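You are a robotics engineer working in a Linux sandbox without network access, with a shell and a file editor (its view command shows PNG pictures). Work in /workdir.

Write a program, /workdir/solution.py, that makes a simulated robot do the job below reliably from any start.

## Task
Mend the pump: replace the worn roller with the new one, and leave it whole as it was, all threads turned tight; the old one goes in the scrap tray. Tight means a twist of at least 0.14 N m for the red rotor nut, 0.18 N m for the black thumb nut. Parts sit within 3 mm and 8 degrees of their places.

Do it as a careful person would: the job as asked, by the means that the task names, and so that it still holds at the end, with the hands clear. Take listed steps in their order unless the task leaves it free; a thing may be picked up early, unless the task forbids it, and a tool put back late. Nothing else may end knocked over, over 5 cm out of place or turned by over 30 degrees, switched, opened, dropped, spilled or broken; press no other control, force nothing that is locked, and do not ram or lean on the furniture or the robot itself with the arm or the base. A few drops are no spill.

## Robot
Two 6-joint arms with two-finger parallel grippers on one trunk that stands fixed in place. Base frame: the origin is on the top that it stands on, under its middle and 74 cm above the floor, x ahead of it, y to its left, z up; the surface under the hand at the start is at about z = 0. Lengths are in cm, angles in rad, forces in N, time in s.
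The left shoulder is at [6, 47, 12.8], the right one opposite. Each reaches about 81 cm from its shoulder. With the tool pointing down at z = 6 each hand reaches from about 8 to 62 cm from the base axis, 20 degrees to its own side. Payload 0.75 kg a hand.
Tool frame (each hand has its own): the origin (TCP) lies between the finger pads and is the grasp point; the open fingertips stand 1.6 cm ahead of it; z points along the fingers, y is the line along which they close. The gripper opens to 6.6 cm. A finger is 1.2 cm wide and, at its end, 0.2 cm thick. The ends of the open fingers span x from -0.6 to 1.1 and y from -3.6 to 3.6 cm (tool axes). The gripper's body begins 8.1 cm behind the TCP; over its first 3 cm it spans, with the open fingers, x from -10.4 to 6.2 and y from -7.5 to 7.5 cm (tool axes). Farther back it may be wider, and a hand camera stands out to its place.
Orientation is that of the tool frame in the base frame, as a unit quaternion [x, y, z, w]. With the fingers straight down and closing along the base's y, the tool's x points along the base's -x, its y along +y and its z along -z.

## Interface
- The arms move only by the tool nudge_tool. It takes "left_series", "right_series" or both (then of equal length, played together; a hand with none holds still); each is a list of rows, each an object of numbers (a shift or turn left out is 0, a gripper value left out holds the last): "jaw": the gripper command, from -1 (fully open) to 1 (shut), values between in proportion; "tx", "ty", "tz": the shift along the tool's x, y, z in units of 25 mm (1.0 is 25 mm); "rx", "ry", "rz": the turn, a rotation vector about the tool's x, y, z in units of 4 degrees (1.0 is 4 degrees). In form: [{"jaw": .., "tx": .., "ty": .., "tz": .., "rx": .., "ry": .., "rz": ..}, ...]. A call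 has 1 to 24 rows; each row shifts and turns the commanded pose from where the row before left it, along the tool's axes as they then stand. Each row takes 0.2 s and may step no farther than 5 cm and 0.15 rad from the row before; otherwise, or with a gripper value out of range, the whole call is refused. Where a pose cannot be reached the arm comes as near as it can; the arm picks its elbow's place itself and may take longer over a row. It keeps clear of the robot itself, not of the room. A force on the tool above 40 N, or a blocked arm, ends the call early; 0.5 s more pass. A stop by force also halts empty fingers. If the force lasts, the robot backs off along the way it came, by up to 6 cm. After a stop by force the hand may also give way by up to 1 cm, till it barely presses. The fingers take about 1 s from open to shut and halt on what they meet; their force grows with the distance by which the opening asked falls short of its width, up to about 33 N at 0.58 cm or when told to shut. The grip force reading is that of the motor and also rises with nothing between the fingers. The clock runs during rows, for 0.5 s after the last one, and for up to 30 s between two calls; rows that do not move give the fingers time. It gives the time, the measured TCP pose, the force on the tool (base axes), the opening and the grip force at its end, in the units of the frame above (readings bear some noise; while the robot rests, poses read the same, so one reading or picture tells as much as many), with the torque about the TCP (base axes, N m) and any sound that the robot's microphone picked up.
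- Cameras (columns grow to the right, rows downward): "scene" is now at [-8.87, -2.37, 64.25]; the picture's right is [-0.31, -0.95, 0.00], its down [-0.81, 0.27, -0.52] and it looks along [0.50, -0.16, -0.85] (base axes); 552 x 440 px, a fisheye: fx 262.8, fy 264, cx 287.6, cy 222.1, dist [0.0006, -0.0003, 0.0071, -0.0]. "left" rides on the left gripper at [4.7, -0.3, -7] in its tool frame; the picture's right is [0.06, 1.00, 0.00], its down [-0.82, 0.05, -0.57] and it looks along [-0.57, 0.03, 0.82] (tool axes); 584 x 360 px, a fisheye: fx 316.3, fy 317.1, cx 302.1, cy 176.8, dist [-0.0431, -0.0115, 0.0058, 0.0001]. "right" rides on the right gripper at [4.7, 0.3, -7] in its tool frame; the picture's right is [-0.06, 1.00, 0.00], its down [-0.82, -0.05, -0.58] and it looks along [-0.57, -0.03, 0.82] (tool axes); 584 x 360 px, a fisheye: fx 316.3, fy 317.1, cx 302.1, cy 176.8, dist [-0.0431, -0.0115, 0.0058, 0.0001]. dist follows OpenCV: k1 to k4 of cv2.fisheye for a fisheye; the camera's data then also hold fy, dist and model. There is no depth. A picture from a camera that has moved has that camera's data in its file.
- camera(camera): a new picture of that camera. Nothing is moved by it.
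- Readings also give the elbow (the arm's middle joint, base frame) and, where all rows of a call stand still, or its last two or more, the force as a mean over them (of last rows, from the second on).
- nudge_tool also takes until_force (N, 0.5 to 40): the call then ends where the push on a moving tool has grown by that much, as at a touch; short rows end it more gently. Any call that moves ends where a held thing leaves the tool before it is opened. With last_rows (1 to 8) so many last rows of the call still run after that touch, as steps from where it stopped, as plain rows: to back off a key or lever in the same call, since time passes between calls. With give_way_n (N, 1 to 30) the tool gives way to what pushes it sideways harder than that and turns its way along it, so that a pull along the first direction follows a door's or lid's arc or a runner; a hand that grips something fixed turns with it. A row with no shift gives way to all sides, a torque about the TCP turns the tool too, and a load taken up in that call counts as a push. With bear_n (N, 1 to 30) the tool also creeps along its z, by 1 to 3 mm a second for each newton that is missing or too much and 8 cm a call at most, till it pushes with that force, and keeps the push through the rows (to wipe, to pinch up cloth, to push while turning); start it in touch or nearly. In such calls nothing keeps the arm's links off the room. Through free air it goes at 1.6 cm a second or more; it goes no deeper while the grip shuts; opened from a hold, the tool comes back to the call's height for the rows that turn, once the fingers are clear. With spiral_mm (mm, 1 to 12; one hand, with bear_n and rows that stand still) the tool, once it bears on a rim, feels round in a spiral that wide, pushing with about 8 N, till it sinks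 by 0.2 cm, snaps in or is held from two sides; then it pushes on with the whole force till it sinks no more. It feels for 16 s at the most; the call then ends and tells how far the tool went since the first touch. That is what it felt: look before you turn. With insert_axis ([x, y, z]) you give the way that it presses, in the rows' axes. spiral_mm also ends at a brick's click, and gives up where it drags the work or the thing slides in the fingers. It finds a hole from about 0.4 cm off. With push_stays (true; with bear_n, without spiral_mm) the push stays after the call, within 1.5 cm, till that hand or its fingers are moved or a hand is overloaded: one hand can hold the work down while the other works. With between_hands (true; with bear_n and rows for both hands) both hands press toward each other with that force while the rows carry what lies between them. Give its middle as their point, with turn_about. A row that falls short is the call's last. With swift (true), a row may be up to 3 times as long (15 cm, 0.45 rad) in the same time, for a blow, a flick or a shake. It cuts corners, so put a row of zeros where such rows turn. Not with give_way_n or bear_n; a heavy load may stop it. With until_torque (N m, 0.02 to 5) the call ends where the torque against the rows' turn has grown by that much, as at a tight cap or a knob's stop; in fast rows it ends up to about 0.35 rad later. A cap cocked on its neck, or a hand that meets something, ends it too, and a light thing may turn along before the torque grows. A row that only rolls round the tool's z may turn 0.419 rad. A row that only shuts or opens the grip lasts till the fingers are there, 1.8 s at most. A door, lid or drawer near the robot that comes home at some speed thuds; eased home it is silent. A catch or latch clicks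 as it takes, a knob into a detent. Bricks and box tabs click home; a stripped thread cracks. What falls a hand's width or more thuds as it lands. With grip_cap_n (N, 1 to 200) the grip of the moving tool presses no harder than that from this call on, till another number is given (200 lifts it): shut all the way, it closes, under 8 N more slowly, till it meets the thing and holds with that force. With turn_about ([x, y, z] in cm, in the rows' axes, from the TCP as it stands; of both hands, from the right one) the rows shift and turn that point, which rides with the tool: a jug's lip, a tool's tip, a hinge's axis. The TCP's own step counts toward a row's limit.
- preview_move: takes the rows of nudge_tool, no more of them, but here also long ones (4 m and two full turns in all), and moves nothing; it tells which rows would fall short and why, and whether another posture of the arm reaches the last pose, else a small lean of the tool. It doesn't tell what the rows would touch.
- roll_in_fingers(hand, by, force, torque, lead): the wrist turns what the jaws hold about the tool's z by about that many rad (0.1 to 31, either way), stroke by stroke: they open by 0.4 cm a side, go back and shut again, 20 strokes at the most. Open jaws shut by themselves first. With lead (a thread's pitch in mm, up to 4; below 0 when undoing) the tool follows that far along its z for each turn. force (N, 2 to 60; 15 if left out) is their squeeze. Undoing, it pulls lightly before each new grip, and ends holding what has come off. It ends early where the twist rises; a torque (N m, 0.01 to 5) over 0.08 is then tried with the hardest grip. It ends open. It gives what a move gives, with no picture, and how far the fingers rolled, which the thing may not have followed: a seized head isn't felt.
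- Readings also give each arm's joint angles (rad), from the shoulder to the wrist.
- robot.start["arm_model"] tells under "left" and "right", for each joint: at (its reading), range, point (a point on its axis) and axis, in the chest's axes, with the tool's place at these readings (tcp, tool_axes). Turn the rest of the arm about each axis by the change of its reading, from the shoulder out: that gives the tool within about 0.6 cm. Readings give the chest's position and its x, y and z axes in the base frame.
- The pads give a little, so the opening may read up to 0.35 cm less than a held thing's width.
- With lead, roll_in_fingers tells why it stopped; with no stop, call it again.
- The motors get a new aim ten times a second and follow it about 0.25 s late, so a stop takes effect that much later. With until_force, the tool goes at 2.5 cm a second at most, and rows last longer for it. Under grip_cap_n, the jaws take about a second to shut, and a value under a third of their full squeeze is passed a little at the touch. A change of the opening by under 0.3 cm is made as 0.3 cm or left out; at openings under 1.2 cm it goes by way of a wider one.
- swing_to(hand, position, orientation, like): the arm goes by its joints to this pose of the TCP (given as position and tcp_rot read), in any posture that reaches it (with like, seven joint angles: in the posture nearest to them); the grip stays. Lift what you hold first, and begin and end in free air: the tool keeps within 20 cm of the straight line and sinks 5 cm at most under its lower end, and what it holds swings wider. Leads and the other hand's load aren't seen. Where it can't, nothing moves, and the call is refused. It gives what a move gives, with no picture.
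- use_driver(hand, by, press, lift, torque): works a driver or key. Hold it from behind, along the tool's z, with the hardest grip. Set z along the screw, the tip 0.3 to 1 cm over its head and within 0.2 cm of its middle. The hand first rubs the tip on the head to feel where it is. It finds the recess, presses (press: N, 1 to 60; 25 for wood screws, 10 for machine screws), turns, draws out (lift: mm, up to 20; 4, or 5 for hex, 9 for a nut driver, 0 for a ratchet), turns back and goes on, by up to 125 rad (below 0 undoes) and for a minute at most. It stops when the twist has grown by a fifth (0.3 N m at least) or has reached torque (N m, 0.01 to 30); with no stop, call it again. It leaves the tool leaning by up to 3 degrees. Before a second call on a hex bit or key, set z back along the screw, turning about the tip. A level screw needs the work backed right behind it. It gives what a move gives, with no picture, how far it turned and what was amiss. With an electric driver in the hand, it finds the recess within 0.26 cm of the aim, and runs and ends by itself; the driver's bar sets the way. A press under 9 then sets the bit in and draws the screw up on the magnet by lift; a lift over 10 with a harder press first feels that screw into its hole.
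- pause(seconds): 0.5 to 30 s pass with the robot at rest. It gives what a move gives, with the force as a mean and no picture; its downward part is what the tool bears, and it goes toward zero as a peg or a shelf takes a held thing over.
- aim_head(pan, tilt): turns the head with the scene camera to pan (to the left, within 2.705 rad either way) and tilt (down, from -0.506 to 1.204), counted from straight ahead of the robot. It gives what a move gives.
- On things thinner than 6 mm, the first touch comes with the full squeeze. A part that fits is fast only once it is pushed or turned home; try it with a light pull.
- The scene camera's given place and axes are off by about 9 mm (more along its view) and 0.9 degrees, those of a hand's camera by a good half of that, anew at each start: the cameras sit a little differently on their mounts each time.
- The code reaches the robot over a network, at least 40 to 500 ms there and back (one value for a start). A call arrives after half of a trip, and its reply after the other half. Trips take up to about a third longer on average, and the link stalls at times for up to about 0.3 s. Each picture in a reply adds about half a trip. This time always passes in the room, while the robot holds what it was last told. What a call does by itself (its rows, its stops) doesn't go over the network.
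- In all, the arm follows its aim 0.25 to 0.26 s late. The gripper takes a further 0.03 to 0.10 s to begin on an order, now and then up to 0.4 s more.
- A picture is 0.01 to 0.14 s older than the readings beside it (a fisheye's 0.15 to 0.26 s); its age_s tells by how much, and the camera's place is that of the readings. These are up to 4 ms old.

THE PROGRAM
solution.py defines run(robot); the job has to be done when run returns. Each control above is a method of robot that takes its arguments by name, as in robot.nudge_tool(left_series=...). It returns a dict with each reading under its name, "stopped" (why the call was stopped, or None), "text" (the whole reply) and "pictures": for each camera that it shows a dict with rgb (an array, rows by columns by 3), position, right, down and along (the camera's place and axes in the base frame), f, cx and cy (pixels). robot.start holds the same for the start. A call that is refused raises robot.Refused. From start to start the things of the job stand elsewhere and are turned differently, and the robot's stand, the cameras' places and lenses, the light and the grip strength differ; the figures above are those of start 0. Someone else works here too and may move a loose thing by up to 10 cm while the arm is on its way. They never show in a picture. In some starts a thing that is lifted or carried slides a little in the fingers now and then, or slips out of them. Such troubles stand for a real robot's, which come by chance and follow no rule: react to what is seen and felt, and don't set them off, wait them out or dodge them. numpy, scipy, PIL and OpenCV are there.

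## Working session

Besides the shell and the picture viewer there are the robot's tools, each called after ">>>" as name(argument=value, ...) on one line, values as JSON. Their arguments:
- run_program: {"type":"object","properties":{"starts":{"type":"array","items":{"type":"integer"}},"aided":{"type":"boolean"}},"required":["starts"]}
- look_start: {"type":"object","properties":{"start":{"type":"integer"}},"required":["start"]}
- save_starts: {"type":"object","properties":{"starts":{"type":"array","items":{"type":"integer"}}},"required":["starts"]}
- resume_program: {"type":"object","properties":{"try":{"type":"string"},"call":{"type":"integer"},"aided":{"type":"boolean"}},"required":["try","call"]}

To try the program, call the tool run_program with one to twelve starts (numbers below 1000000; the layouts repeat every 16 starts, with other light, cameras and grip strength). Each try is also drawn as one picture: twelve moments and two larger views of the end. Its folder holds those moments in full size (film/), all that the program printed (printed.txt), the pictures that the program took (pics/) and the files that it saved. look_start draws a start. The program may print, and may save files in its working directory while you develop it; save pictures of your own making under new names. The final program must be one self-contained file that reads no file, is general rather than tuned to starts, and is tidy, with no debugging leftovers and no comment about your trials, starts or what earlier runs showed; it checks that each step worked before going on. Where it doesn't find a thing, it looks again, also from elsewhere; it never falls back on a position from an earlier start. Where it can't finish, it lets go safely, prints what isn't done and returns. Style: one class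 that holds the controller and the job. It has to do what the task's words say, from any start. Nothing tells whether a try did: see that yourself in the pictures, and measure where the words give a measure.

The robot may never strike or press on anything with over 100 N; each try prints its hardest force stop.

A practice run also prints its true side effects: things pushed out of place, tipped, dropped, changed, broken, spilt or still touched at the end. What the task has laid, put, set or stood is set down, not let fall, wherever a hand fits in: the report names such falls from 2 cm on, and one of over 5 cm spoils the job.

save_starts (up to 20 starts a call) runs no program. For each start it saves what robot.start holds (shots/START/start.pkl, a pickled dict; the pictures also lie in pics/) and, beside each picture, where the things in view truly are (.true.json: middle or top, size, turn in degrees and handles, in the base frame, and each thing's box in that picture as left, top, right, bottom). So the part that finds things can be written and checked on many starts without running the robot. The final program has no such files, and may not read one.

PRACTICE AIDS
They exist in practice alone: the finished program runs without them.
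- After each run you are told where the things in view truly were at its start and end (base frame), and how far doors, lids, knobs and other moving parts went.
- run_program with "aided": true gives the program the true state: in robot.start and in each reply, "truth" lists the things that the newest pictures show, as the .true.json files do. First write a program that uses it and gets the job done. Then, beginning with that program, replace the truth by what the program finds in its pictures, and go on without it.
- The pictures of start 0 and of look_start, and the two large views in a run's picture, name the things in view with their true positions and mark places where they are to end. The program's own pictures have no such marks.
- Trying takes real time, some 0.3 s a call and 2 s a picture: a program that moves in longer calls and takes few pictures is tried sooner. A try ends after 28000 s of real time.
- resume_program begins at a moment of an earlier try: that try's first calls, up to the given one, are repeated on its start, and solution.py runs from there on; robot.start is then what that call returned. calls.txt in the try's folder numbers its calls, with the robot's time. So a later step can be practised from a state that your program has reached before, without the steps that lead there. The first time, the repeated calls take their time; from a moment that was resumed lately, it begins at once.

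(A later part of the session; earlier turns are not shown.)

```bash
cd /workdir && sed -n 330,640p src/e_job.py
```

```text
        for _ in range(4):
            holder = self.holder(part) or self.pick_up(part, hand)
            if holder == hand and self.holds_well(hand):
                return
            self.set_aside(part, hand)
        raise RuntimeError(f"the {hand} hand gets no good hold of the {part.name}")

    # ------------------------------------------------------------ work on the pump

    def hand_for(self, part):
        return self.nearer_hand(part.seat[:3, 3])

    def yaws_at_pump(self, part):
        return np.array([0.0, np.pi]) if "roller" in part.name else part.yaws

    def reach_for(self, part, hand):
        """Puts the open fingers round a part that is on the pump."""
        options = [(abs(wrapped(yaw)) * 0.5, hand, grasp_at(part, part.seat, yaw)) for yaw in self.yaws_at_pump(part)]
        goal = self.choose(options)[1]
        if goal is None:
            raise RuntimeError(f"the {hand} arm can't reach the {part.name}")
        self.travel(hand, raised(goal, 4), self.room_for(part))
        view = self.picture(hand)
        self.sight_pump(view)
        place = self.sight_part(view, part, part.place, scatter(0.05, 0.05, 0.3, 0.01, 0.01, 0.01))
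        part.place = part.place if place is None else place
        goal = grasp_at(part, raised(part.seat, part.place[2, 3] - part.seat[2, 3]), yaw_of(goal) - heading(part.seat))
        self.trim(hand, raised(goal, self.tool(hand)[2, 3] - goal[2, 3]), within=0.15, tries=3)
        self.move(hand, goal, pace=1.0)
        self.settle(hand, goal)

    def stroke(self, hand, part, way, **options):
        """Winds the open fingers back, grips the nut and turns it by nearly a whole turn."""
        place = np.r_[part.seat[:2, 3], part.place[2, 3] + part.grip]
        if way * self.roll(hand) > 0.3 - ROLL_LIMIT:
            self.twirl(hand, -way * ROLL_LIMIT, part.width + 1.1, place)
        start = self.roll(hand)
        reply = self.twirl(hand, way * ROLL_LIMIT, 0, None if way > 0 else place, **options)
        if self.opening(hand) < part.width - 0.5:
            self.set_jaw(hand, self.room_for(part))
            raise RuntimeError(f"the fingers slipped off the {part.name}")
        height = part.place[2, 3] - part.seat[2, 3] - (self.roll(hand) - start) * PITCH / (2 * np.pi)
        part.place = raised(part.seat, np.clip(height, 0, THREAD))
        self.note("   stroke", round(height, 2), "off", np.round(10 * (self.tool(hand)[:3, 3] - place), 1))  # DEV
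        return reply

    def take_off(self, part):
        """Takes a part off the pump, unscrewing it if it is a nut."""
        hand = self.hand_for(part)
        self.reach_for(part, hand)
        if part.tight:
            turns = (part.seat[2, 3] + THREAD - part.place[2, 3]) / PITCH
            for _ in range(int(np.clip(np.ceil((turns + 0.3) * np.pi / ROLL_LIMIT), 2, 7))):
                self.stroke(hand, part, -1, grip_cap_n=24)
        self.grip(hand, part)
        self.take(hand, part)
        start, place = self.tool(hand), part.place
        self.move(hand, raised(start, 1.6), pace=0.5)
        if self.check_load(self.picture(hand))[2, 3] < place[2, 3] + 0.5:
            self.let_go(hand, "fitted")
            raise RuntimeError(f"the {part.name} hasn't come off")
        self.move(hand, raised(start, max(part.entry, 1.0) + 1.2), raised(start, TRAVEL_HEIGHT - start[2, 3]), pace=1.5)

    def seat_of(self, part):
        """Where a part comes to rest when it is put on: a nut on its thread's start."""
        if "roller" in part.name:
            return self.rotor @ rolled(np.eye(4), (self.worn_pin - 2) * np.pi / 2) @ pose([-PIN_CIRCLE, 0, 6.2])
        return self.rotor @ part.seat if part.name == "disc" else raised(part.seat, THREAD if part.tight else 0.0)

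    def pose_to_fit(self, part, hand):
        arm, seat = self.arms[hand], self.seat_of(part)
        if part.period:
            options = self.placings(hand, seat, True)
        else:
            wound_back = [self.bearing(hand, seat[:3, 3]) + ROLL_LIMIT - 0.2]
            yaws = np.array(wound_back if part.tight else heading(seat) + self.yaws_at_pump(part)) - yaw_of(inv(arm.grasp))
            options = [(index, hand, pose(seat[:3, 3], UP * yaw) @ inv(arm.grasp)) for index, yaw in enumerate(yaws)]
        goal = self.choose(options)[1]
        if goal is None or not self.holds_well(hand):
            arm.unsure = True
            raise RuntimeError(f"the {hand} hand can't fit the {part.name} as it holds it")
        return goal

    def check_rotor(self, hand, bare=None):
        """Measures how the rotor is turned, from where neither the fingers nor their load hide it."""
        for x in (3.0, 1.5, 4.5):
            view = self.look_from(hand, [x, 0, 16.5], 0.0)
            self.sight_pump(view)
            if self.sight_rotor(view, bare):
                return view
        raise RuntimeError("the rotor isn't to be made out")

    def load_offset(self, part, hand):
        """Measures how far the held part is from its seat."""
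        view = self.picture(hand)
        self.check_load(view)
        self.sight_pump(view)
        offset = (self.tool(hand) @ self.arms[hand].grasp - self.seat_of(part))[:3, 3]
        self.note("   offset", np.round(10 * offset, 1), self.reading[hand + "_ft_force"])  # DEV
        return offset

    def back_off(self, part, hand):
        """Lifts a held part that hasn't gone on, and gives the try up."""
        height = (self.seat_of(part) - self.tool(hand) @ self.arms[hand].grasp)[2, 3] + part.entry + 1.5
        self.move(hand, raised(self.tool(hand), height), pace=0.7)
        raise RuntimeError(f"the {part.name} didn't go on")

    def thread_on(self, part, hand):
        """Slips a held part over the tip of its pin, and gives the tool's pose with the part all the way down."""
        self.travel(hand, raised(self.pose_to_fit(part, hand), part.entry + 3.0))
        self.load_offset(part, hand)
        aside = np.zeros(3)
        for _ in range(4):
            self.travel(hand, shifted(self.pose_to_fit(part, hand), aside + UP * (part.entry + 0.7)))
            height = self.load_offset(part, hand)[2]
            goal, hole = shifted(self.pose_to_fit(part, hand), aside), self.arms[hand].grasp[:3, 3]
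            self.trim(hand, raised(goal, height), hole, within=0.1 if part.period else 0.05, tries=6)
            goal = shifted(self.tool(hand), apply(goal, hole) - apply(self.tool(hand), hole))
            self.move(hand, raised(goal, part.entry - 1.05), pace=0.25)
            miss = self.load_offset(part, hand)
            self.note("   put", np.round(10 * miss, 1))  # DEV
            if miss[2] < part.entry - 0.16:
                return shifted(goal, -aside)
            aside -= np.clip(0.5 * miss * [1, 1, 0], -0.1, 0.1)
        self.back_off(part, hand)

    def put_on(self, part, hand):
        """Puts a held part on the pump and keeps hold of it; a nut gets its first turn while it bears on its stud."""
        if part.name in ("disc", "new roller"):
            self.check_rotor(hand, self.worn_pin if part.name == "new roller" else None)
        goal = self.thread_on(part, hand)
        if part.tight:
            self.twirl(hand, ROLL_LIMIT, 0, self.seat_of(part)[:3, 3] + UP * (self.arms[hand].grasp[2, 3] - 0.4))
            miss = self.load_offset(part, hand)
            if miss[2] < 0.2 and np.linalg.norm(miss[:2]) < 0.25:
                return
        else:
            for depth in (0.4, 1.0):
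                self.move(hand, raised(goal, -depth), pace=0.4)
                self.note("   home", np.round(10 * gap(goal, self.tool(hand))[:3], 1), self.reading[hand + "_ft_force"])  # DEV
                if self.tool(hand)[2, 3] < goal[2, 3] + (0.25 if depth < 1 else 0.35):
                    return
        self.back_off(part, hand)

    def is_seated(self, part, hand):
        """Draws the open hand up and looks whether a part sits in its place."""
        self.move(hand, raised(self.tool(hand), 4.0), pace=1.5)
        view = self.picture(hand)
        self.sight_pump(view)
        seat = part.seat if part.tight else self.seat_of(part)
        place = self.sight_part(view, part, seat, scatter(0.15, 0.15, 0.3, 0.03, 0.03, 0.03))
        if place is not None:
            part.place = place
            self.note("   seated", np.round(10 * (place - seat)[:3, 3], 1))  # DEV
        return place is not None and apart(place, seat) < 0.4 and abs(place[2, 3] - seat[2, 3]) < 0.4

    def turn_rotor_back(self, hand):
        """Turns the rotor, by the disc in the hand, to where it stood at first."""
        yaw = heading(self.rotor)
        if abs(yaw) > 0.035:
            self.move(hand, pose(turn=-UP * yaw) @ self.tool(hand), pace=0.3)
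            self.rotor = np.eye(4)

    def nut_height(self, part, hand):
        """How far the nut between the fingers stands over its seat."""
        place = self.sight_part(self.picture(hand), part, part.place, scatter(0.1, 0.1, 0.2, 0.02, 0.02, 0.01))
        part.place = part.place if place is None else place
        return part.place[2, 3] - part.seat[2, 3]

    def tighten(self, part, hand):
        """Turns a seated nut on in small steps, and tells whether it took well over the twist that it needs."""
        place = part.seat[:3, 3] + UP * part.grip
        self.twirl(hand, self.roll(hand) - np.clip(self.roll(hand) + 1.0, -1.0, 1.0), part.width + 1.1, place)
        self.settle(hand, pointing_down(place, yaw_of(self.tool(hand))))
        self.ease(hand)
        self.grip(hand, part)
        twists, roll = [0.0], self.roll(hand)
        while len(twists) < 14 and np.mean(twists[-2:]) < 2 * part.tight and apart(self.tool(hand), part.seat) < 0.4:
            roll += 0.16 if twists[-1] < part.tight else 0.08
            self.twirl(hand, min(roll, ROLL_LIMIT), 0)
            twists.append(-self.read_pose(hand)[:3, 2] @ self.reading[hand + "_torque"])
        self.note("   twists", np.round(twists, 2), "off", round(apart(self.tool(hand), part.seat), 2))  # DEV
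        self.ease(hand)
        self.set_jaw(hand, part.width + 1.1)
        return np.mean(sorted(twists)[-2:]) > 1.6 * part.tight

    def screw_down(self, part, hand):
        """Runs a nut that rests on its thread down, and tightens it."""
        for count in range(11):
            reply = self.stroke(hand, part, 1, grip_cap_n=200, until_torque=0.12)
            if reply["stopped"] or reply[hand + "_torque"][2] > 0.2 or count > 7:
                if self.nut_height(part, hand) < 0.25 and self.tighten(part, hand):
                    return
        raise RuntimeError(f"the {part.name} doesn't get tight")

    # ------------------------------------------------------------ the steps of the job

    def is_on_pump(self, part):
        """Looks whether a part that has gone astray sits on its pin, and notes it if so."""
        hand, seat = self.hand_for(part), self.seat_of(part)
        if part.place is not None and apart(part.place, seat) < 3:
            yaw = self.yaws_at_pump(part)[0] if part.period else 0.0
            view = self.look_from(hand, seat[:3, 3] + UP * (part.grip + 4), yaw)
            self.sight_pump(view)
            place = self.sight_part(view, part, seat, scatter(0.15, 0.15, 0.4, 0.03, 0.03, 0.03))
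            if place is not None and apart(place, seat) < 0.4 and -0.9 < place[2, 3] - seat[2, 3] < 0.4:
                part.state, part.place = "fitted", place
        return part.state == "fitted"

    def remove(self, part):
        if part.state == "fitted" or part.state == "lost" and self.is_on_pump(part):
            self.take_off(part)
        if part.state == "lost":
            self.pick_up(part, self.hand_for(part))
        if part.state == "held":
            self.set_aside(part, self.hand_for(part))

    def find_worn_roller(self):
        hand = self.hand_for(self.parts["disc"])
        view = self.look_from(hand, [-1.0 + self.setbacks, 0, 15.5], 0.0)
        self.sight_pump(view)
        if not self.sight_rotor(view, search=True):
            raise RuntimeError("the rollers aren't to be made out")
        rings = np.array([[[*(pin + 0.62 * PINS[k] / PIN_CIRCLE), 8.4] for k in range(4)] for pin in PINS])
        rgb = np.median(sample(view.rgb, pixels_of(view, apply(self.rotor, rings))), axis=1)
        brown = (rgb[:, 0] - rgb[:, 2]) / (rgb.sum(1) + 30)
        self.note("   brown", brown)  # DEV
        if brown.max() < np.median(brown) + 0.08:
            raise RuntimeError("none of the rollers looks worn")
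        self.worn_pin = int(np.argmax(brown))
        worn = self.parts["worn roller"]
        worn.seat = worn.place = self.parts["new roller"].seat = self.seat_of(worn)

    def is_over_tray(self, hand):
        """Whether the hand's camera sees the tray's colours all round the place where its middle should be."""
        masks = self.bench_masks(self.past_load(self.picture(hand)), TRAY_FLOOR)
        near = masks["seen"] & (np.linalg.norm(GRID - self.tray[:2, 3], axis=-1) < 2.8)
        inside = (masks["yellow"] | masks["amber"] | masks["brown"])[near]
        self.note("   over tray", near.sum(), inside.sum())  # DEV
        return inside.sum() > max(0.9 * near.sum(), 80)

    def scrap(self, part):
        """Takes the worn roller off its pin and sets it down in the tray."""
        if part.state == "fitted" or part.state == "lost" and self.is_on_pump(part):
            self.take_off(part)
        if not any(map(self.sight_tray, self.survey(at_once=not self.setbacks))):
            raise RuntimeError("the scrap tray isn't to be seen")
        hand = self.nearer_hand(self.tray[:3, 3])
        if self.holder(part) != hand or self.arms[hand].unsure:
            self.fetch(part, hand)
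        goal = self.choose(self.placings(hand, raised(self.tray, TRAY_FLOOR)), part.width + 1.0, part)[1]
        if goal is None:
            raise RuntimeError("the scrap tray is out of reach")
        self.travel(hand, raised(goal, 7))
        if not self.is_over_tray(hand):
            raise RuntimeError("the scrap tray is no longer where it was")
        self.lower(hand, goal, "scrapped")
        if self.sight_part(self.picture(hand), part, part.place, scatter(0.5, 0.5, 0.3, 0.02, 0.02, 0.1), 14) is None:
            self.note("!! not seen in the tray")  # DEV

    def refit(self, part):
        """Puts a part on the pump, and screws it tight if it is a nut."""
        hand = self.hand_for(part)
        if part.state == "lost":
            self.is_on_pump(part)
        if part.state != "fitted":
            self.fetch(part, hand)
            self.put_on(part, hand)
            if part.name == "disc":
                self.turn_rotor_back(hand)
            self.let_go(hand, "fitted", keep_shut=bool(part.tight))
        elif part.tight:
            self.reach_for(part, hand)
        if part.tight:
            self.screw_down(part, hand)
        if not self.is_seated(part, hand):
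            part.state = part.state if part.tight else "lost"
            raise RuntimeError(f"the {part.name} doesn't sit in its place")

    def steps(self):
        parts = list(self.parts.values())
        *covers, worn, new = parts
        steps = [("find the pump", self.find_pump)]
        steps += [(f"calibrate the {hand} arm", self.calibrate, hand) for hand in HANDS[::-1]]
        steps += [(f"take off the {part.name}", self.remove, part) for part in covers]
        steps += [("find the worn roller", self.find_worn_roller), ("scrap the worn roller", self.scrap, worn)]
        return steps + [(f"fit the {part.name}", self.refit, part) for part in [new, *covers[::-1]]]

    def attempt(self, title, step, *arguments):
        for self.setbacks in range(TRIES):
            try:
                self.tag = title; self.note("==", title, self.setbacks, "t", self.reading["time"])  # DEV
                step(*arguments)
                return True
            except (RuntimeError, self.robot.Refused) as trouble:
                print(f"{title}: {trouble}")
                self.note("!!", trouble)  # DEV
        return False

    def mend(self):
        steps = self.steps()
        while steps and self.attempt(*steps[0]):
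            steps.pop(0)
            self.step_done(len(steps))  # DEV
        for hand in HANDS:
            self.attempt(f"clear the {hand} hand", self.rest, hand)
        print("Not done: " + "; ".join(step[0] for step in steps) if steps else "The pump is mended.")
```

```bash
cd /workdir && cat dev/hooks.py dev/e1.py dev/ov.py dev/ed.py dev/L.sh dev/tr.py; ls runs; df -h . | tail -1
```

```text
# ---- DEV hooks
import pickle, traceback, time
np.set_printoptions(precision=2, suppress=True, linewidth=200)
_SKIP=('time','left_','right_','chest','head pan','left joints allow','right joints allow')
def _note(self,*a,view=None,fit=None):
    if view is not None and fit is not None and hasattr(fit,'debug') and hasattr(view,'index'):
        self.log[view.index].setdefault('fits',[]).append(fit.debug)
        self.log[view.index]['camera_after']=None
    if view is not None and hasattr(view,'index'): a=a+(f'#{view.index}',)
    print(f'[{self.ncall}]',*a,file=self.out,flush=True)
def _seal(e):
    if 'view' in e:
        v=e.pop('view'); e['camera']=getattr(v,'camera',None); e['tool']=getattr(v,'tool',None); e['hand']=getattr(v,'hand','scene'); e['hidden']=np.packbits(v.hidden>0); e['rgb']=e['pic']['rgb']
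def _keep(self,view):
    for e in self.log[-3:-1]: _seal(e)
    view.index=len(self.log)
    self.log.append(dict(pic=self._pic,view=view,tag=self.tag,states={n:(p.state,p.place) for n,p in self.parts.items()},errors=self.errors.copy(),reading={k:v for k,v in self.reading.items() if k not in('pictures','truth','text','arm_model')},truth=self._truth,holds={h:(a.holds,a.grasp) for h,a in self.arms.items()}))
class Spy:
    def __init__(s,robot): s._r=robot; s.m=None; s.start=robot.start; s.Refused=robot.Refused
    def __getattr__(s,k):
        f=getattr(s._r,k)
        def g(**kw):
            r=f(**kw); m=s.m; m.ncall+=1
            if k=='camera': m._pic=r['pictures'][kw['camera']]; m._truth=r.get('truth'); return r
            ex=' | '.join(l for l in r['text'].split('\n') if not l.startswith(_SKIP))
            h=kw.get('hand') or ('left' if 'left_series' in kw else 'right')
            opts={a:b for a,b in kw.items() if not a.endswith('_series') and a!='hand'}
            if k!='swing_to' and h+'_position' in r and (opts or ex.split('stops so far')[0] or r['stopped'] or m.loud):
                m.reading=r
                m.note('  >',k,h,opts,'t',r['time'],'at',m.tool(h)[:3,3],'F',r[h+'_ft_force'],'Tz',r[h+'_torque'][2],'w',r[h+'_gripper_width'],r[h+'_grasp_force'],'roll',r[h+'_joint angles'][6],'lead',np.round(1000*(m.aim(h)-m.angles(h))).astype(int) if m.arms[h].command is not None else None,(r['stopped'] or ex.split('stops so far')[0])[:230])
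            return r
        return g
PumpMender.note=_note; PumpMender.keep=_keep
def dev_run(robot,job):
    spy=Spy(robot); m=PumpMender(spy); spy.m=m; m.out=open('out.txt','w'); m.log=[]; m.ncall=getattr(m,'ncall',0); m.tag=''; m.loud=False; m.aided='truth' in robot.start
    try: job(m)
    except Exception: traceback.print_exc(file=m.out); print(traceback.format_exc()[-600:])
    finally:
        checkpoint(m,'end')
        for e in m.log: _seal(e)
        pickle.dump(m.log,open('log.pkl','wb')); m.note('errors',m.errors[:3],np.degrees(m.errors[3:11]),m.errors[11:14],np.degrees(m.errors[17:25]),m.errors[25:28],'leads',[np.round(1000*a.leads).astype(int).tolist() for a in m.arms.values()]); m.out.close()
def truth(m,*names):
    T=m.robot.camera(camera='scene').get('truth') or []
    for t in T:
        if 'centre' in t and any(n in t['name'] for n in names): m.note('   TRUE',t['name'],np.array(t['centre'])-np.r_[np.round((m.errors[:2]-[29.7,3])/5)*5+[29.7,3],0],'yaw',t['yaw'],'tilt',t['tilt'],t['size'],t['foot_top_z'])
import base64, zlib
def checkpoint(m,name):
    st={k:v for k,v in vars(m).items() if k not in('robot','reading','out','log','_pic','_truth')}
    open(f'state_{name}.txt','w').write(base64.b64encode(zlib.compress(pickle.dumps(st))).decode()); m.note('CHECKPOINT',name,'after call',m.ncall)
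_init=PumpMender.__init__
def _init2(self,robot):
    if 'STATE' in globals():
        self.robot=robot; self.reading=robot.start; vars(self).update(pickle.loads(zlib.decompress(base64.b64decode(STATE))))
    else: _init(self,robot)
PumpMender.__init__=_init2

def _done(self,left):
    self.left=left; checkpoint(self,f'{left:02d}')
PumpMender.step_done=_done
_steps=PumpMender.steps
PumpMender.steps=lambda self:_steps(self)[-getattr(self,'left',99):] if getattr(self,'left',99) else []
def run(robot): dev_run(robot,lambda m:m.mend())
import pickle,sys,glob,os,numpy as np,cv2
_src=''.join(open(f).read() for f in sorted(glob.glob('/workdir/src/[a-z]_*.py'))); open('/tmp/all_src.py','w').write(_src); exec(compile(_src,'/tmp/all_src.py','exec'),globals())
sys.path.insert(0,'/workdir/dev'); from m import mont
np.set_printoptions(precision=2,suppress=True,linewidth=200)
_L={}
def LOG(run):
    if run not in _L: _L[run]=pickle.load(open(sorted(glob.glob(f'/workdir/runs/{run}*'))[0]+'/log.pkl','rb'))
    return _L[run]
def V(run,i):
    e=LOG(run)[i]; v=make_view(e['pic']); v.camera=e['camera']; v.tool=e['tool']; v.hand=e['hand']; v.e=e; v.raw=e['rgb']
    v.hidden=np.unpackbits(e['hidden'])[:v.hidden.size].reshape(v.hidden.shape)*255
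    if v.hand!='scene': v.opening=e['reading'][v.hand+'_gripper_width']
    return v
def circ(c,r,n=40,a0=0,a1=2*np.pi):
    a=np.linspace(a0,a1,n); return np.c_[c[0]+r*np.cos(a),c[1]+r*np.sin(a),c[2]+0*a]
def crop(v,centre,half,sc,curves=(),pts=(),gain=1):
    c=np.round(pixels_of(v,np.array([centre],float))[0]).astype(int) if len(centre)==3 else np.array(centre,int)
    M=np.array([[sc,0,-(c[0]-half)*sc],[0,sc,-(c[1]-half)*sc]],float)
    im=cv2.warpAffine(np.clip(v.raw*float(gain),0,255).astype(np.uint8),M,(2*half*sc,2*half*sc),flags=cv2.INTER_CUBIC)
    for cu in curves:
        for p in pixels_of(v,cu)*sc+M[:,2]: cv2.circle(im,tuple(np.round(p).astype(int).tolist()),1,(0,255,0),-1)
    for P,col in pts:
        for p in P*sc+M[:,2]: cv2.circle(im,tuple(np.round(p).astype(int).tolist()),1,col,-1)
    return im
import json
def S(i,cam='scene'):
    s=pickle.load(open(f'/workdir/shots/{i}/start.pkl','rb')); v=make_view(s['pictures'][cam]); v.camera=v.given; v.raw=s['pictures'][cam]['rgb']; v.start=s; v.hand=cam; v.T={}
    for f in glob.glob(f'/workdir/shots/{i}/pics/*.true.json'):
        d=json.load(open(f)); d=d['things'] if isinstance(d,dict) and 'things' in d else d
        for t in d:
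            if 'centre' in t and not (t['name']=='roller' and t['centre'][2]>3): v.T[t['name']]=t
    return v
def mender(run,state='end'):
    import base64,zlib
    m=PumpMender.__new__(PumpMender); vars(m).update(pickle.loads(zlib.decompress(base64.b64decode(open(sorted(glob.glob(f'/workdir/runs/{run}*'))[0]+f'/state_{state}.txt').read()))))
    PumpMender.note=lambda s,*a,view=None,fit=None: print(*a); PumpMender.keep=lambda s,v:None
    return m
def at(m,run,i):
    e=LOG(run)[i]; m.reading=e['reading']; m.errors=e['errors']
    for n,(s,p) in e['states'].items(): m.parts[n].state,m.parts[n].place=s,p
    for h,(a,g) in e['holds'].items(): m.arms[h].holds,m.arms[h].grasp=a,g
    return V(run,i)
def maskim(M):
    k=np.zeros(GRID.shape[:2]+(3,),np.uint8); k[M['seen']]=(90,90,90)
    for n,c in (('bench',(60,80,120)),('amber',(255,150,0)),('yellow',(255,255,0)),('white',(255,255,255)),('red',(255,0,0)),('blue',(0,0,255)),('black',(0,60,0)),('brown',(120,60,0))): k[M[n]]=c
    return k[::-1,::-1]
def save(ims,cols,sc=1):
    H=max(i.shape[0] for i in ims); W=max(i.shape[1] for i in ims); ims=[np.pad(i,((0,H-i.shape[0]),(0,W-i.shape[1]),(0,0))) for i in ims]; ims+=[0*ims[0]]*(-len(ims)%cols)
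    im=np.vstack([np.hstack(ims[i:i+cols]) for i in range(0,len(ims),cols)]); cv2.imwrite('/workdir/view/a.png',cv2.resize(im,None,fx=sc,fy=sc,interpolation=cv2.INTER_AREA)[...,::-1])
def dots(v):
    im=v.raw.copy()
    for a,b in v.e.get('fits',[]):
        for P,col in ((a,(255,0,0)),(b,(0,255,0))):
            for p in P: cv2.circle(im,tuple(np.round(p).astype(int).tolist()),1,col,-1)
    return im
class F:
    def __init__(s,p): s.p='/workdir/'+p; s.s=open(s.p).read()
    def rep(s,a,b,n=1):
        assert s.s.count(a)==n,(a,s.s.count(a)); s.s=s.s.replace(a,b); return s
    def between(s,a,b,new):
        i=s.s.index(a); j=s.s.index(b,i) if b else len(s.s); s.s=s.s[:i]+new+s.s[j:]; return s
    def __enter__(s): return s
    def __exit__(s,t,*a):
        if t is None: open(s.p,'w').write(s.s)
#!/bin/sh
# L.sh run from to [width]
sed 's/np.float64//g; s/nudge_tool/N/; s/(the readings are from after the stop)//; s/; the commanded pose is now the measured one//' /workdir/runs/$1*/out.txt | awk -F'[][]' -v a=$2 -v b=$3 '$2>=a && $2<=b' | tr -s ' ' | cut -c1-${4:-200}
import sys
from ov import *
run=sys.argv[1]; a,b=int(sys.argv[2]),int(sys.argv[3]); names=sys.argv[4].split(',')
L=LOG(run); c=np.round((L[-1]['errors'][:2]-[29.7,3])/5)*5+[29.7,3]
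for i in range(a,min(b+1,len(L))):
    T=L[i]['truth'] or []
    print(i,L[i]['hand'],'; '.join(f"{t['name'][-10:]} {np.round(np.array(t['centre'])-np.r_[c,0],2).tolist()} y{t['yaw']:.0f} t{t['tilt']:.0f}" for t in T if 'centre' in t and any(n in t['name'] for n in names)))
002_start0
003_start0
004_start14
004_start7
005_start7
006_start14
007_start1
008_start1
009_start1
010_start1
011_start1
011_start8
012_start8
013_start14
013_start7
014_start1
014_start8
015_start1
016_start1
017_start8
018_start0
018_start10
018_start11
018_start13
018_start14
018_start15
018_start2
018_start3
018_start4
018_start5
018_start6
018_start9
019_start0
019_start14
020_start17
020_start19
020_start22
020_start23
020_start24
020_start25
020_start26
020_start27
020_start28
020_start29
020_start30
020_start31
/dev/vda        252G  4.2G   77G   6% /
```

```bash
cd /workdir && grep -E '==|!!|Error' runs/020_start22/out.txt | cut -c1-160; grep -n "didn't go on" runs/020_start*/out.txt | cut -c1-160; cat dev/stats.py; cat dev/t20.py
```

```text
[0] == find the pump 0 t 0.0
[6] == calibrate the right arm 0 t 7.2
[16] == calibrate the left arm 0 t 21.1
[27] == take off the left thumb nut 0 t 38.3
[60] == take off the right thumb nut 0 t 128.0
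[90] == take off the guard 0 t 211.6
[105] == take off the rotor nut 0 t 232.0
[136] == take off the disc 0 t 318.1
[151] == find the worn roller 0 t 338.1
[153] == scrap the worn roller 0 t 341.3
[170] == fit the new roller 0 t 361.3
[199] == fit the disc 0 t 396.5
[222] == fit the rotor nut 0 t 423.9
[265] == fit the guard 0 t 513.2
[269] !! the guard is no longer where it was
[269] == fit the guard 1 t 518.4
[293] == fit the right thumb nut 0 t 547.6
[341] == fit the left thumb nut 0 t 645.0
[360] !! the left thumb nut didn't go on
[360] == fit the left thumb nut 1 t 676.6
[382] !! the fingers slipped off the left thumb nut
[382] == fit the left thumb nut 2 t 755.1
[404] == clear the left hand 0 t 789.9
[404] == clear the right hand 0 t 789.9
runs/020_start17/out.txt:278:[247] !! the rotor nut didn't go on
runs/020_start22/out.txt:421:[360] !! the left thumb nut didn't go on
runs/020_start31/out.txt:493:[403] !! the rotor nut didn't go on
runs/020_start31/out.txt:532:[419] !! the rotor nut didn't go on
import re,sys,glob,numpy as np
num=lambda s:np.array([float(x) for x in re.findall(r'-?\d+\.?\d*(?:e-?\d+)?',s)])
what=sys.argv[2]
for f in sorted(glob.glob(f'/workdir/runs/{sys.argv[1]}*/out.txt')):
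    run=f.split('/')[-2]; last=None; step=''; out=[]; trim=None
    for l in open(f):
        m=re.match(r'\[(\d+)\]\s+(\S+)\s*(.*)',l)
        if not m: continue
        n,k,r=m.groups()
        if k=='==': step=r.split(' t ')[0].replace('the ','')
        if k=='>' and 'grip_cap_n' in r: last=None
        if k=='grasp':
            g=num(r)
            if what=='slide' and last is not None and (np.abs(g-last)[:2].max()>1.2 or abs(g[2]-last[2])>2.5 or np.abs(g-last)[3:].max()>3.5): out.append(f'[{n}] {step}: {np.round(g-last,1).tolist()}')
            last=g
        if k=='trim': trim=num(r)[:2]
        if k=='put' and what=='put': p=num(r); out.append(f"{step[4:].replace(' thumb nut','').replace('new ','')} {(-trim).tolist()}>{p[:3].tolist()}")
        if k=='twists' and what=='twist': out.append(f"{step[4:9]} {re.sub(' +',' ',r)}")
    if out: print(run,'; '.join(out))
from ov import *
from ov import _L
import re,copy,ov
base=list(FRAME)
def studs(w,b): return [cylinder(0.3,8.4,10.3,"any",weight=w,bevel=b)]+[cylinder(0.3,11.3,13.1,"any",at=p,weight=w,bevel=b) for p in POSTS]
bare=[s for s in base if not (s.corner==0.3)]
variants={'a':(1,bare+studs(1,.06),.4),'b':(1,bare+studs(.5,.06),.4),'c':(1,bare+studs(1,.12),.4),'d':(1,bare+studs(.5,.12),.4)}
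R={k:[] for k in variants}
for r in sorted(glob.glob('/workdir/runs/020*/log.pkl')):
    run=r.split('/')[-2]; _L.clear(); L=LOG(run); t=open(f'/workdir/runs/{run}/out.txt').read().split('\n')
    for name,st in (('rotor nut','04'),('right thumb nut','02'),('left thumb nut','01')):
        seq=[]
        for k,l in enumerate(t):
            mm=re.search(r'part '+name+r'.*#(\d+)',l)
            if mm and L[int(mm[1])]['tag']=='fit the '+name and any('offset' in x for x in t[k+1:k+5]) and 'grasp' in t[k+1]:
                put=[x for x in t[k+1:k+7] if ' put ' in x]; ok=bool(put) and float(re.findall(r'-?\d+\.?\d*',put[0].split('put')[1])[2])<2
                seq.append(int(mm[1]))
                if ok: break
        else: continue
        for key,(nominal,frame,trust) in variants.items():
            m=mender(run,st); PumpMender.note=lambda s,*a,view=None,fit=None:None
            m.pump_solids=lambda: frame+[s for p in m.parts.values() if p.state=='fitted' and 'roller' not in p.name for s in set_at(p.solids,(p.seat if nominal else p.place)[:3,3],trust)]
            res=[]
            for i in seq:
                err=m.errors.copy(); v=at(m,run,i); m.errors=err; arm=m.arms[v.hand]
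                v.read=v.given@inv(arm.mount); m.place_view(v); part=m.parts[name]
                p=m.sight_part(v,part,v.tool@arm.grasp,scatter(0.3, 0.3, 0.3, 0.1, 0.1, 0.03)); g=inv(v.tool)@p
                pre=(v.tool@g-m.seat_of(part))[:3,3]; res.append(m.sight_pump(v))
            R[key].append(np.r_[pre,(v.tool@g-m.seat_of(part))[:3,3],np.mean(res)/10]*10)
for k,v in R.items(): v=np.array(v); print(k,len(v),'mean',v.mean(0),'rms',np.sqrt((v**2).mean(0)),'max',np.abs(v).max(0))
```

```bash
cd /workdir && sh dev/L.sh 020_start22 350 404 210; echo; sh dev/L.sh 020_start17 236 262 200 | grep -v -E 'learn|local|part '
```

```text
[350] part left thumb nut [-13.13 6.01 3.02] tilt 1.0 79 0.95 #92
[350] grasp [ 0.3 -0.2 21.8] [-1.3 0.2]
[353] part left thumb nut [-0.01 6.05 16.07] tilt 0.4 78 0.94 #93
[353] grasp [ 0.2 -0.1 21.8] [-1.2 0. ]
[353] learn right 77 0.69 maha 4.5 #93
[353] local [0.8 0.3 0.3] [ 0.5 0.2 -0.1] [-0.08 0.09 -0.04]
[353] offset [ 0.8 1.2 33.8] [-4.2, -6.8, -0.7]
[355] part left thumb nut [-0. 6.01 13.92] tilt 0.0 77 0.93 #94
[355] grasp [ 0.2 -0.1 21.8] [-1.1 -0. ]
[355] learn right 65 0.67 maha 2.7 #94
[355] local [-0.1 0.1 0.1] [ 0.4 0.1 -0.1] [-0.07 0.07 -0.04]
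[355] offset [-0.2 0.3 12.4] [2.6, 4.1, -1.9]
[355] trim right [ 0.2 -0.3 0. ] [ 0.3 0.2 -0.2] [ 0.8 -53.8 9.7 0.6 -8.4 0.7]
[357] part left thumb nut [ 0.03 6.01 12.69] tilt 0.6 80 0.96 #95
[357] grasp [ 0.4 -0.2 21.8] [-1.2 0.2]
[357] learn right 52 0.6 maha 3.4 #95
[357] local [ 0.1 0.2 -0. ] [ 0.5 0. -0.1] [-0.05 0.08 -0.05]
[357] offset [ 0.3 0.7 -0.1] [7.8, 15.5, 5.0]
[357] put [ 0.3 0.7 -0.1]
[359] part left thumb nut [-0.04 6.04 13. ] tilt 0.9 78 0.94 #96
[359] grasp [ 0.4 -0.2 21.8] [-1.2 0.1]
[359] learn right 81 0.73 maha 0.4 #96
[359] local [-0.4 -0.4 -0.1] [ 0. -0.2 0. ] [-0.01 0.03 -0.01]
[359] offset [-0.6 0.3 2.1] [0.8, 1.1, -3.8]
[360] !! the left thumb nut didn't go on
[360] == fit the left thumb nut 1 t 676.6
[363] part left thumb nut [ 0.07 6.05 15.86] tilt 0.4 76 0.93 #97
[363] grasp [ 0.5 -0.1 21.8] [-1.2 0. ]
[363] learn right 77 0.69 maha 1.4 #97
[363] local [ 0.3 -0.1 0.3] [ 0.2 0.1 -0.2] [-0.07 0.05 -0.03]
[363] offset [ 1.1 1.2 32. ] [-5.8, -8.3, -3.5]
[365] part left thumb nut [-0.04 5.92 14.05] tilt 0.4 73 0.89 #98
[365] grasp [ 0.4 -0.1 21.8] [-1. -0.2]
[365] learn right 67 0.68 maha 2.8 #98
[365] local [0.3 0.1 0. ] [ 0.4 0.2 -0.2] [-0.08 0.05 -0.05]
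[365] offset [ 0.2 -0.4 13.4] [9.8, 15.9, 4.2]
[365] trim right [-0.2 0.4 0. ] [ 0.4 -0.2 0. ] [ -3.6 -52.7 13.1 1. -14.3 -1.7]
[367] part left thumb nut [ 0.01 6.04 12.72] tilt 0.4 79 0.96 #99
[367] grasp [ 0.5 -0.1 22. ] [-1. -0.3]
[367] learn right 61 0.7 maha 3.7 #99
[367] local [ 0.2 -0.1 -0. ] [ 0.5 0.4 -0.1] [-0.06 0.06 -0.05]
[367] offset [0.3 0.6 0. ] [9.4, 16.7, 5.6]
[367] put [0.3 0.6 0. ]
[369] part left thumb nut [ 0.05 6.06 12.61] tilt 0.6 77 0.93 #100
[369] grasp [ 0.6 -0.1 22.2] [-0.9 -0.2]
[369] learn right 83 0.77 maha 0.8 #100
[369] local [-0.8 -0.3 0.1] [-0. -0.2 -0.2] [-0.03 0.01 0.03]
[369] offset [-0.6 0.5 -0.5] [-0.9, -2.4, -12.1]
[371] > N right {'grip_cap_n': 200, 'until_torque': 0.12} t 706.6 at [-0.02 6.03 15.11] F [-0.2, 2.6, -3.7] Tz 0.01 w 2.64 32.3 roll 2.936 lead [ -2 -45 0 -1 0 397] 
[371] stroke 0.45 off [-0.2 0.3 2.1]
[373] > N right {'grip_cap_n': 200, 'until_torque': 0.12} t 715.7 at [-0.02 6.03 15.16] F [0.0, 0.5, 0.1] Tz 0.04 w 2.62 32.7 roll 2.939 lead [ -2 -39 -3 3 -1 394] 
[373] stroke 0.36 off [-0.2 0.3 3.5]
[375] > N right {'grip_cap_n': 200, 'until_torque': 0.12} t 724.8 at [-0.02 5.99 15.16] F [0.4, 2.0, 0.3] Tz 0.03 w 2.64 33.2 roll 2.936 lead [ -2 -32 3 3 -6 397] 
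[375] stroke 0.26 off [-0.2 -0.1 4.5]
[377] > N right {'grip_cap_n': 200, 'until_torque': 0.12} t 734.6 at [-0.02 5.99 15.29] F [-2.3, -1.6, -0.2] Tz 0.02 w 2.66 33.0 roll 2.944 lead [ -2 -31 1 3 -4 389] 
[377] stroke 0.17 off [-0.2 -0.1 6.7]
[379] > N right {'grip_cap_n': 200, 'until_torque': 0.12} t 744.0 at [-0.02 5.98 15.28] F [1.7, 5.0, 0.5] Tz 0.0 w 2.64 32.5 roll 2.937 lead [ -2 -29 2 3 -4 396] 
[379] stroke 0.08 off [-0.2 -0.2 7.6]
[381] > N right {'grip_cap_n': 200, 'until_torque': 0.12} t 753.4 at [ 0. 5.96 15.55] F [3.3, 4.1, 1.7] Tz -0.01 w 0.0 23.5 roll 2.944 lead [ -1 -29 9 1 -9 389] 
[382] !! the fingers slipped off the left thumb nut
[382] == fit the left thumb nut 2 t 755.1
[384] learn right 236 0.89 maha 7.3 #101
[384] local [-0.5 -0.1 0.3] [ 0.4 -0.3 -0.4] [0.06 0.08 0.19]
[384] part left thumb nut [-0.01 6. 12.17] tilt 0.0 104 1.0 #101
[384] trim right [ 0.9 -1.1 0. ] [ 0.1 -0.3 0.2] [ 1.6 -17.6 8.6 0.8 -9.5 -3.5]
[385] close [ 0. -0.9 -2.9] [ 0.1 0.1 -0.1]
[386] close [0.2 0.2 2.3] [-0.3 0.1 -0.1]
[386] trim right [0.2 0.2 2.3] [-0.3 0.1 -0.1] [ -4.1 -49.2 8. 2.6 -6.1 1.4]
[388] > N right {'grip_cap_n': 200, 'until_torque': 0.12} t 770.6 at [-0.01 5.89 14.1 ] F [3.0, 6.9, 5.4] Tz -0.15 w 2.69 33.3 roll -0.119 lead [ -3 -21 6 1 -22 -2831] stopped in row 9 (right hand): the torque 
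[388] stroke 0.03 off [-0.1 -1.1 -3.2]
[389] part left thumb nut [ 0. 5.99 12.14] tilt 0.3 81 0.98 #102
[391] close [0.1 1.1 3.7] [ 0.8 -0.1 -0. ]
[392] close [-0.8 -1.4 -7.2] [-0.9 0.5 -0.1]
[393] trim right [-0.8 0.2 6.2] [ 0.1 -0.2 0.1] [-1.3 -7.3 -0.9 1.9 -1.4 1.5]
[395] > N right {'grip_cap_n': 200} t 779.7 at [ 0.08 5.96 13.77] F [1.3, 3.4, 0.4] Tz -0.02 w 2.62 32.7 roll -0.997 lead [ 0 -28 -5 0 -1 0] 
[400] twists [0. 0.26 0.33 0.35 0.32 0.46] off 0.06
[404] learn right 138 0.83 maha 0.9 #103
[404] local [-0. 0.3 -0.5] [ 0.2 -0.3 0.1] [0.02 0. 0.01]
[404] part left thumb nut [-0.01 5.96 12.18] tilt 0.3 104 1.0 #103
[404] seated [-0.1 -0.4 0.8]
[404] CHECKPOINT 00 after call 404
[404] == clear the left hand 0 t 789.9
[404] == clear the right hand 0 t 789.9

[236] grasp [-0.5 -0.3 21.8] [-0.6 -0.2]
[239] grasp [-0.6 -0.4 21.8] [-0.4 -0.1]
[239] offset [-1.7 0.5 37.7] [1.8, 6.0, 4.4]
[241] grasp [-0.5 -0.4 21.7] [-0.7 -0.2]
[241] offset [ 2.6 -1.3 6.3] [1.0, 2.5, 3.9]
[241] trim right [-2.6 1.3 0. ] [ 0.5 0.4 -0.3] [-3.1 -8.1 2. 3.9 -1. 2.8]
[242] trim right [-0.4 0. 1.6] [ 0. -0.2 -0.1] [ -3.1 -10.1 -2. 3. 4. 4.8]
[244] grasp [-0.8 -0.3 21.5] [-1.3 -0.3]
[244] offset [-1.5 1.2 0.1] [0.9, -0.5, 21.5]
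[244] put [-1.5 1.2 0.1]
[246] grasp [-0.9 -0.3 21.8] [-0.6 -0.5]
[246] offset [-2.5 0.5 -1.1] [7.5, 11.4, -4.9]
[247] !! the rotor nut didn't go on
[247] == fit the rotor nut 1 t 514.2
[248] > N right {} t 516.1 at [-0.23 0.07 17.61] F [-0.4, -1.4, -1.4] Tz 0.03 w 0.0 22.1 roll 2.904 lead [-13 -15 79 5 -88 650] stopped in row 3 (right hand): the held thing left the tool
[248] !! the rotor nut slipped out of the fingers
[248] == fit the rotor nut 2 t 516.1
[253] trim right [1.6 2.6 0. ] [ 0.1 -0.1 0.1] [ -5.3 8.1 -26.2 3.9 15.6 -3.7]
[254] trim right [-1.4 -1.4 4. ] [-0.8 0.4 0.2] [ -3.3 1.1 -26.2 1.9 8.3 -3.7]
[255] trim right [-1. -1.3 4.7] [-0.6 0.1 0.2] [ -3.3 -1.9 -24.2 1.7 13.8 -3.7]
[256] close [0.1 1.1 2.5] [ 0.5 -0.4 0. ]
[256] trim right [0.1 1.1 2.5] [ 0.5 -0.4 0. ] [ 2. -2.4 0.2 -3.1 -5. -1.9]
[258] > N right {'grip_cap_n': 200, 'until_torque': 0.12} t 537.0 at [-0.05 0.12 11.73] F [0.4, 4.3, -1.4] Tz 0.04 w 2.62 31.4 roll 2.941 lead [ -3 -34 -11 -2 5 393] 
[258] stroke 0.32 off [-0.5 1.2 -2.4]
[260] > N right {'grip_cap_n': 200, 'until_torque': 0.12} t 546.3 at [-0.13 -0.04 11.58] F [-1.3, 0.2, -1.0] Tz 0.09 w 2.67 30.5 roll 2.943 lead [ -5 -34 -7 -2 2 390] 
[260] stroke 0.23 off [-1.3 -0.4 -2.9]
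[262] > N right {'grip_cap_n': 200, 'until_torque': 0.12} t 556.9 at [-0.04 0.31 11.8 ] F [1.3, 5.4, 0.3] Tz 0.03 w 2.67 31.1 roll 2.932 lead [ -6 -28 -8 -6 7 401] 
[262] stroke 0.13 off [-0.4 3.1 0.2]
```

```bash
cd /workdir && for r in runs/020*; do tail -1 $r/out.txt | grep -o 'leads.*'; done; python3 - <<'E'
import re,glob,numpy as np
for f in sorted(glob.glob('/workdir/runs/020*/out.txt')):
    out=[];step=''
    for l in open(f):
        if '==' in l: 
            if out: print(f[14:25],step,' '.join(out))
            out=[]; step=l.split('==')[1].split(' t ')[0][:22]
        if 'stroke' in l:
            v=[float(x) for x in re.findall(r'-?\d+\.\d*',l.split('off')[1])]; out.append(f'{v[2]:.0f}({np.hypot(*v[:2]):.0f})')
E
```

```text
leads [[[-3, -37, -16, -4, -5, -4], [3, -3, 3, 4, 5, 4]], [[-3, -37, -17, -4, -6, -1], [3, -3, 2, 4, 5, 3]]]
leads [[[-4, -35, -21, -4, -4, -5], [2, -2, 2, 4, 9, 3]], [[-1, -37, -27, -4, 0, -5], [3, 1, -4, 4, 10, 5]]]
leads [[[-2, -38, -8, 2, -2, -5], [3, 0, 4, 4, 2, 0]], [[-3, -36, -14, -4, -12, -6], [2, -1, 7, 4, 0, 5]]]
leads [[[-1, -37, -11, -4, -7, -2], [3, -1, 3, 4, 0, 4]], [[-3, -41, -12, -4, -4, 0], [3, -2, 1, 4, 3, 4]]]
leads [[[-2, -38, -15, -3, -14, -6], [0, -4, 9, 4, 0, 4]], [[-4, -34, -18, -4, -1, -8], [1, 2, -8, 4, 6, 4]]]
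leads [[[-5, -38, -13, -4, 1, -5], [2, -5, -1, 5, 2, 4]], [[0, -41, -18, -2, -5, 2], [3, 0, 2, 3, 5, 6]]]
leads [[[-5, -43, -11, -4, -6, -6], [-1, -6, 7, 4, 5, 3]], [[-2, -33, -17, -4, -9, -1], [1, 0, -1, 4, 4, 4]]]
020_start17  take off the left thu 2(2) 4(3) 4(1) 1(1) 2(1) 5(1) 3(1)
020_start17  take off the right th 0(0) 1(1) 1(0) 2(1) 2(1) 2(1) 1(1)
020_start17  take off the rotor nu -0(2) 3(1) 4(2) 4(1) 5(1) 5(1) 6(0)
020_start19  take off the left thu 1(2) 1(0) 1(1) 1(1) 2(0) 1(0) 1(0)
020_start19  take off the right th -2(0) 2(0) 2(0) 3(1) 3(0) 2(0) 3(1)
020_start19  take off the rotor nu 1(1) 3(1) 3(1) 2(1) 2(1) 3(1) 2(1)
020_start22  take off the left thu 4(1) 7(0) -3(0) 2(0) 2(0) 3(0) 0(1)
020_start22  take off the right th -0(0) 1(0) 2(0) 3(1) 2(0) 2(0) 3(0)
020_start22  take off the rotor nu -0(0) 0(0) 1(0) 2(1) 3(2) 3(2) 3(0)
020_start22  fit the rotor nut 0 1(1) 0(1) -0(1) 0(1) 0(1) 1(0)
020_start22  fit the right thumb n 2(1) 0(1) -0(1) -0(1) 0(1) 1(2)
020_start22  fit the left thumb nu 2(0) 4(0) 4(0) 7(0) 8(0)
020_start22  fit the left thumb nu -3(1)
020_start23  take off the left thu 1(1) 1(0) 2(0) 2(1) 2(1) 1(1) 2(1)
020_start23  take off the right th 2(1) 1(1) 4(1) 2(0) 3(1) 3(0) 5(1)
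020_start23  take off the rotor nu 1(1) 4(1) 4(1) 2(1) 2(1) 2(1) 4(0)
020_start24  take off the left thu 1(1) 1(0) 4(1) 3(1) 2(1) 1(0) 2(0)
020_start24  take off the right th -1(1) 2(2) 3(1) 2(1) 3(2) 3(1) 2(1)
020_start24  take off the rotor nu 3(1) 2(1) 1(1) 3(1) 4(1) 3(1) 3(1)
020_start24  fit the rotor nut 0 -1(0) 1(0) 0(1) -1(1) -4(2) -1(2)
020_start25  take off the left thu -0(0) 1(0) 2(0) 3(1) 3(0) 4(0) 1(0)
020_start25  take off the right th 1(1) 1(1) 2(1) 2(0) 1(0) 2(0) 2(1)
020_start25  take off the rotor nu -0(1) 2(1) 2(0) 3(0) 2(0) 3(1) 1(1)
020_start25  fit the rotor nut 0 -2(2) -3(1) -5(2) -5(2) -4(2) -4(0)
020_start25  fit the right thumb n -1(1) -2(1) 0(1) 1(1) -0(0) -0(1)
020_start25  fit the left thumb nu -3(1) -1(1) -0(1) -3(1) -1(1) -0(1)
020_start26  take off the left thu 1(0) 2(0) 3(1) 2(0) 3(0) 2(0) 2(0)
020_start26  take off the right th 1(1) 3(0) 2(0) 2(1) 2(0) 2(0) 2(0)
020_start26  take off the rotor nu 0(0) 2(1) 1(0) 2(1) 2(0) 2(1) 4(1)
020_start27  take off the left thu 0(0) 2(1) 3(1) 2(0) 2(0) 3(1) 2(0)
020_start27  take off the right th 0(0) 2(0) 2(0) 4(1) 3(1) 2(0) 1(1)
020_start27  take off the rotor nu -2(1) 0(1) 3(2) 2(1) 4(1) 3(1) 2(0)
020_start27  fit the rotor nut 0 0(3) -1(0) -1(1) -1(1) 0(1) -0(0)
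020_start27  fit the right thumb n 2(1) 0(1) -1(1) -1(1) -1(1) 1(2)
020_start27  fit the left thumb nu -4(1) -4(1) -4(1) -4(1) -5(1) -5(0)
020_start28  take off the left thu 1(1) 3(1) 2(1) 4(1) 3(1) -0(2) 1(0)
020_start28  take off the right th 1(1) 3(2) 4(1) 4(1) 2(1) 2(1) 2(0)
020_start28  take off the rotor nu 1(1) 2(1) 3(1) 2(1) 2(1) 2(1) 2(1)
020_start28  fit the rotor nut 0 -3(2) -5(2) -5(2) -5(2) -3(3) -3(3)
020_start28  fit the right thumb n 1(4) -1(3) 2(1) -1(2) 1(2) -1(2) 1(0)
020_start28  fit the left thumb nu 1(0) -1(1) -0(1) -2(1) -1(1) -1(0)
020_start29  take off the left thu 0(1) 1(2) 2(2) 2(2) 2(1) 2(0) 2(0)
020_start29  take off the right th 4(1) 4(1) 2(0) 3(0) 4(0) 5(2) 4(2)
020_start29  take off the rotor nu 2(0) 2(1) 5(1) 2(1) 1(0) 2(2) 5(2)
020_start29  fit the rotor nut 1 -5(1) -4(1) -0(2) -1(3) -0(2) 0(0)
020_start29  fit the right thumb n -5(1) -7(2) -7(3) -8(5) -1(1) -1(0)
020_start29  fit the left thumb nu -4(3) -3(8) -4(10) -5(2) -6(6) -7(1) -7(1) -6(6) -1(1) 2(3)
020_start30  take off the left thu -2(0) 1(0) 2(0) 1(0) 4(0) 3(0) 2(0)
020_start30  take off the right th 0(1) 0(0) 2(0) 2(1) 2(0) 2(0) 2(0)
020_start30  take off the rotor nu 3(1) 3(0) 3(1) 3(0) 6(1) 5(1) 4(0)
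020_start30  fit the rotor nut 0 1(1) -1(1) -0(2) -2(2) 1(1) -0(1)
020_start30  fit the right thumb n -2(1) -0(1) -2(1) 1(1) -2(1) 0(1)
020_start30  fit the left thumb nu -4(1) -1(0) -1(1) -0(1) 1(0) -2(1)
020_start31  take off the left thu 3(0) 2(1) 2(0) 2(0) 4(0) 3(1) 2(0)
020_start31  take off the right th 2(1) 3(1) 2(1) 1(1) 1(1) 2(1) 2(0)
020_start31  take off the rotor nu 4(0) 1(1) 5(2) 3(0) 4(0) 3(0) 3(0)
```

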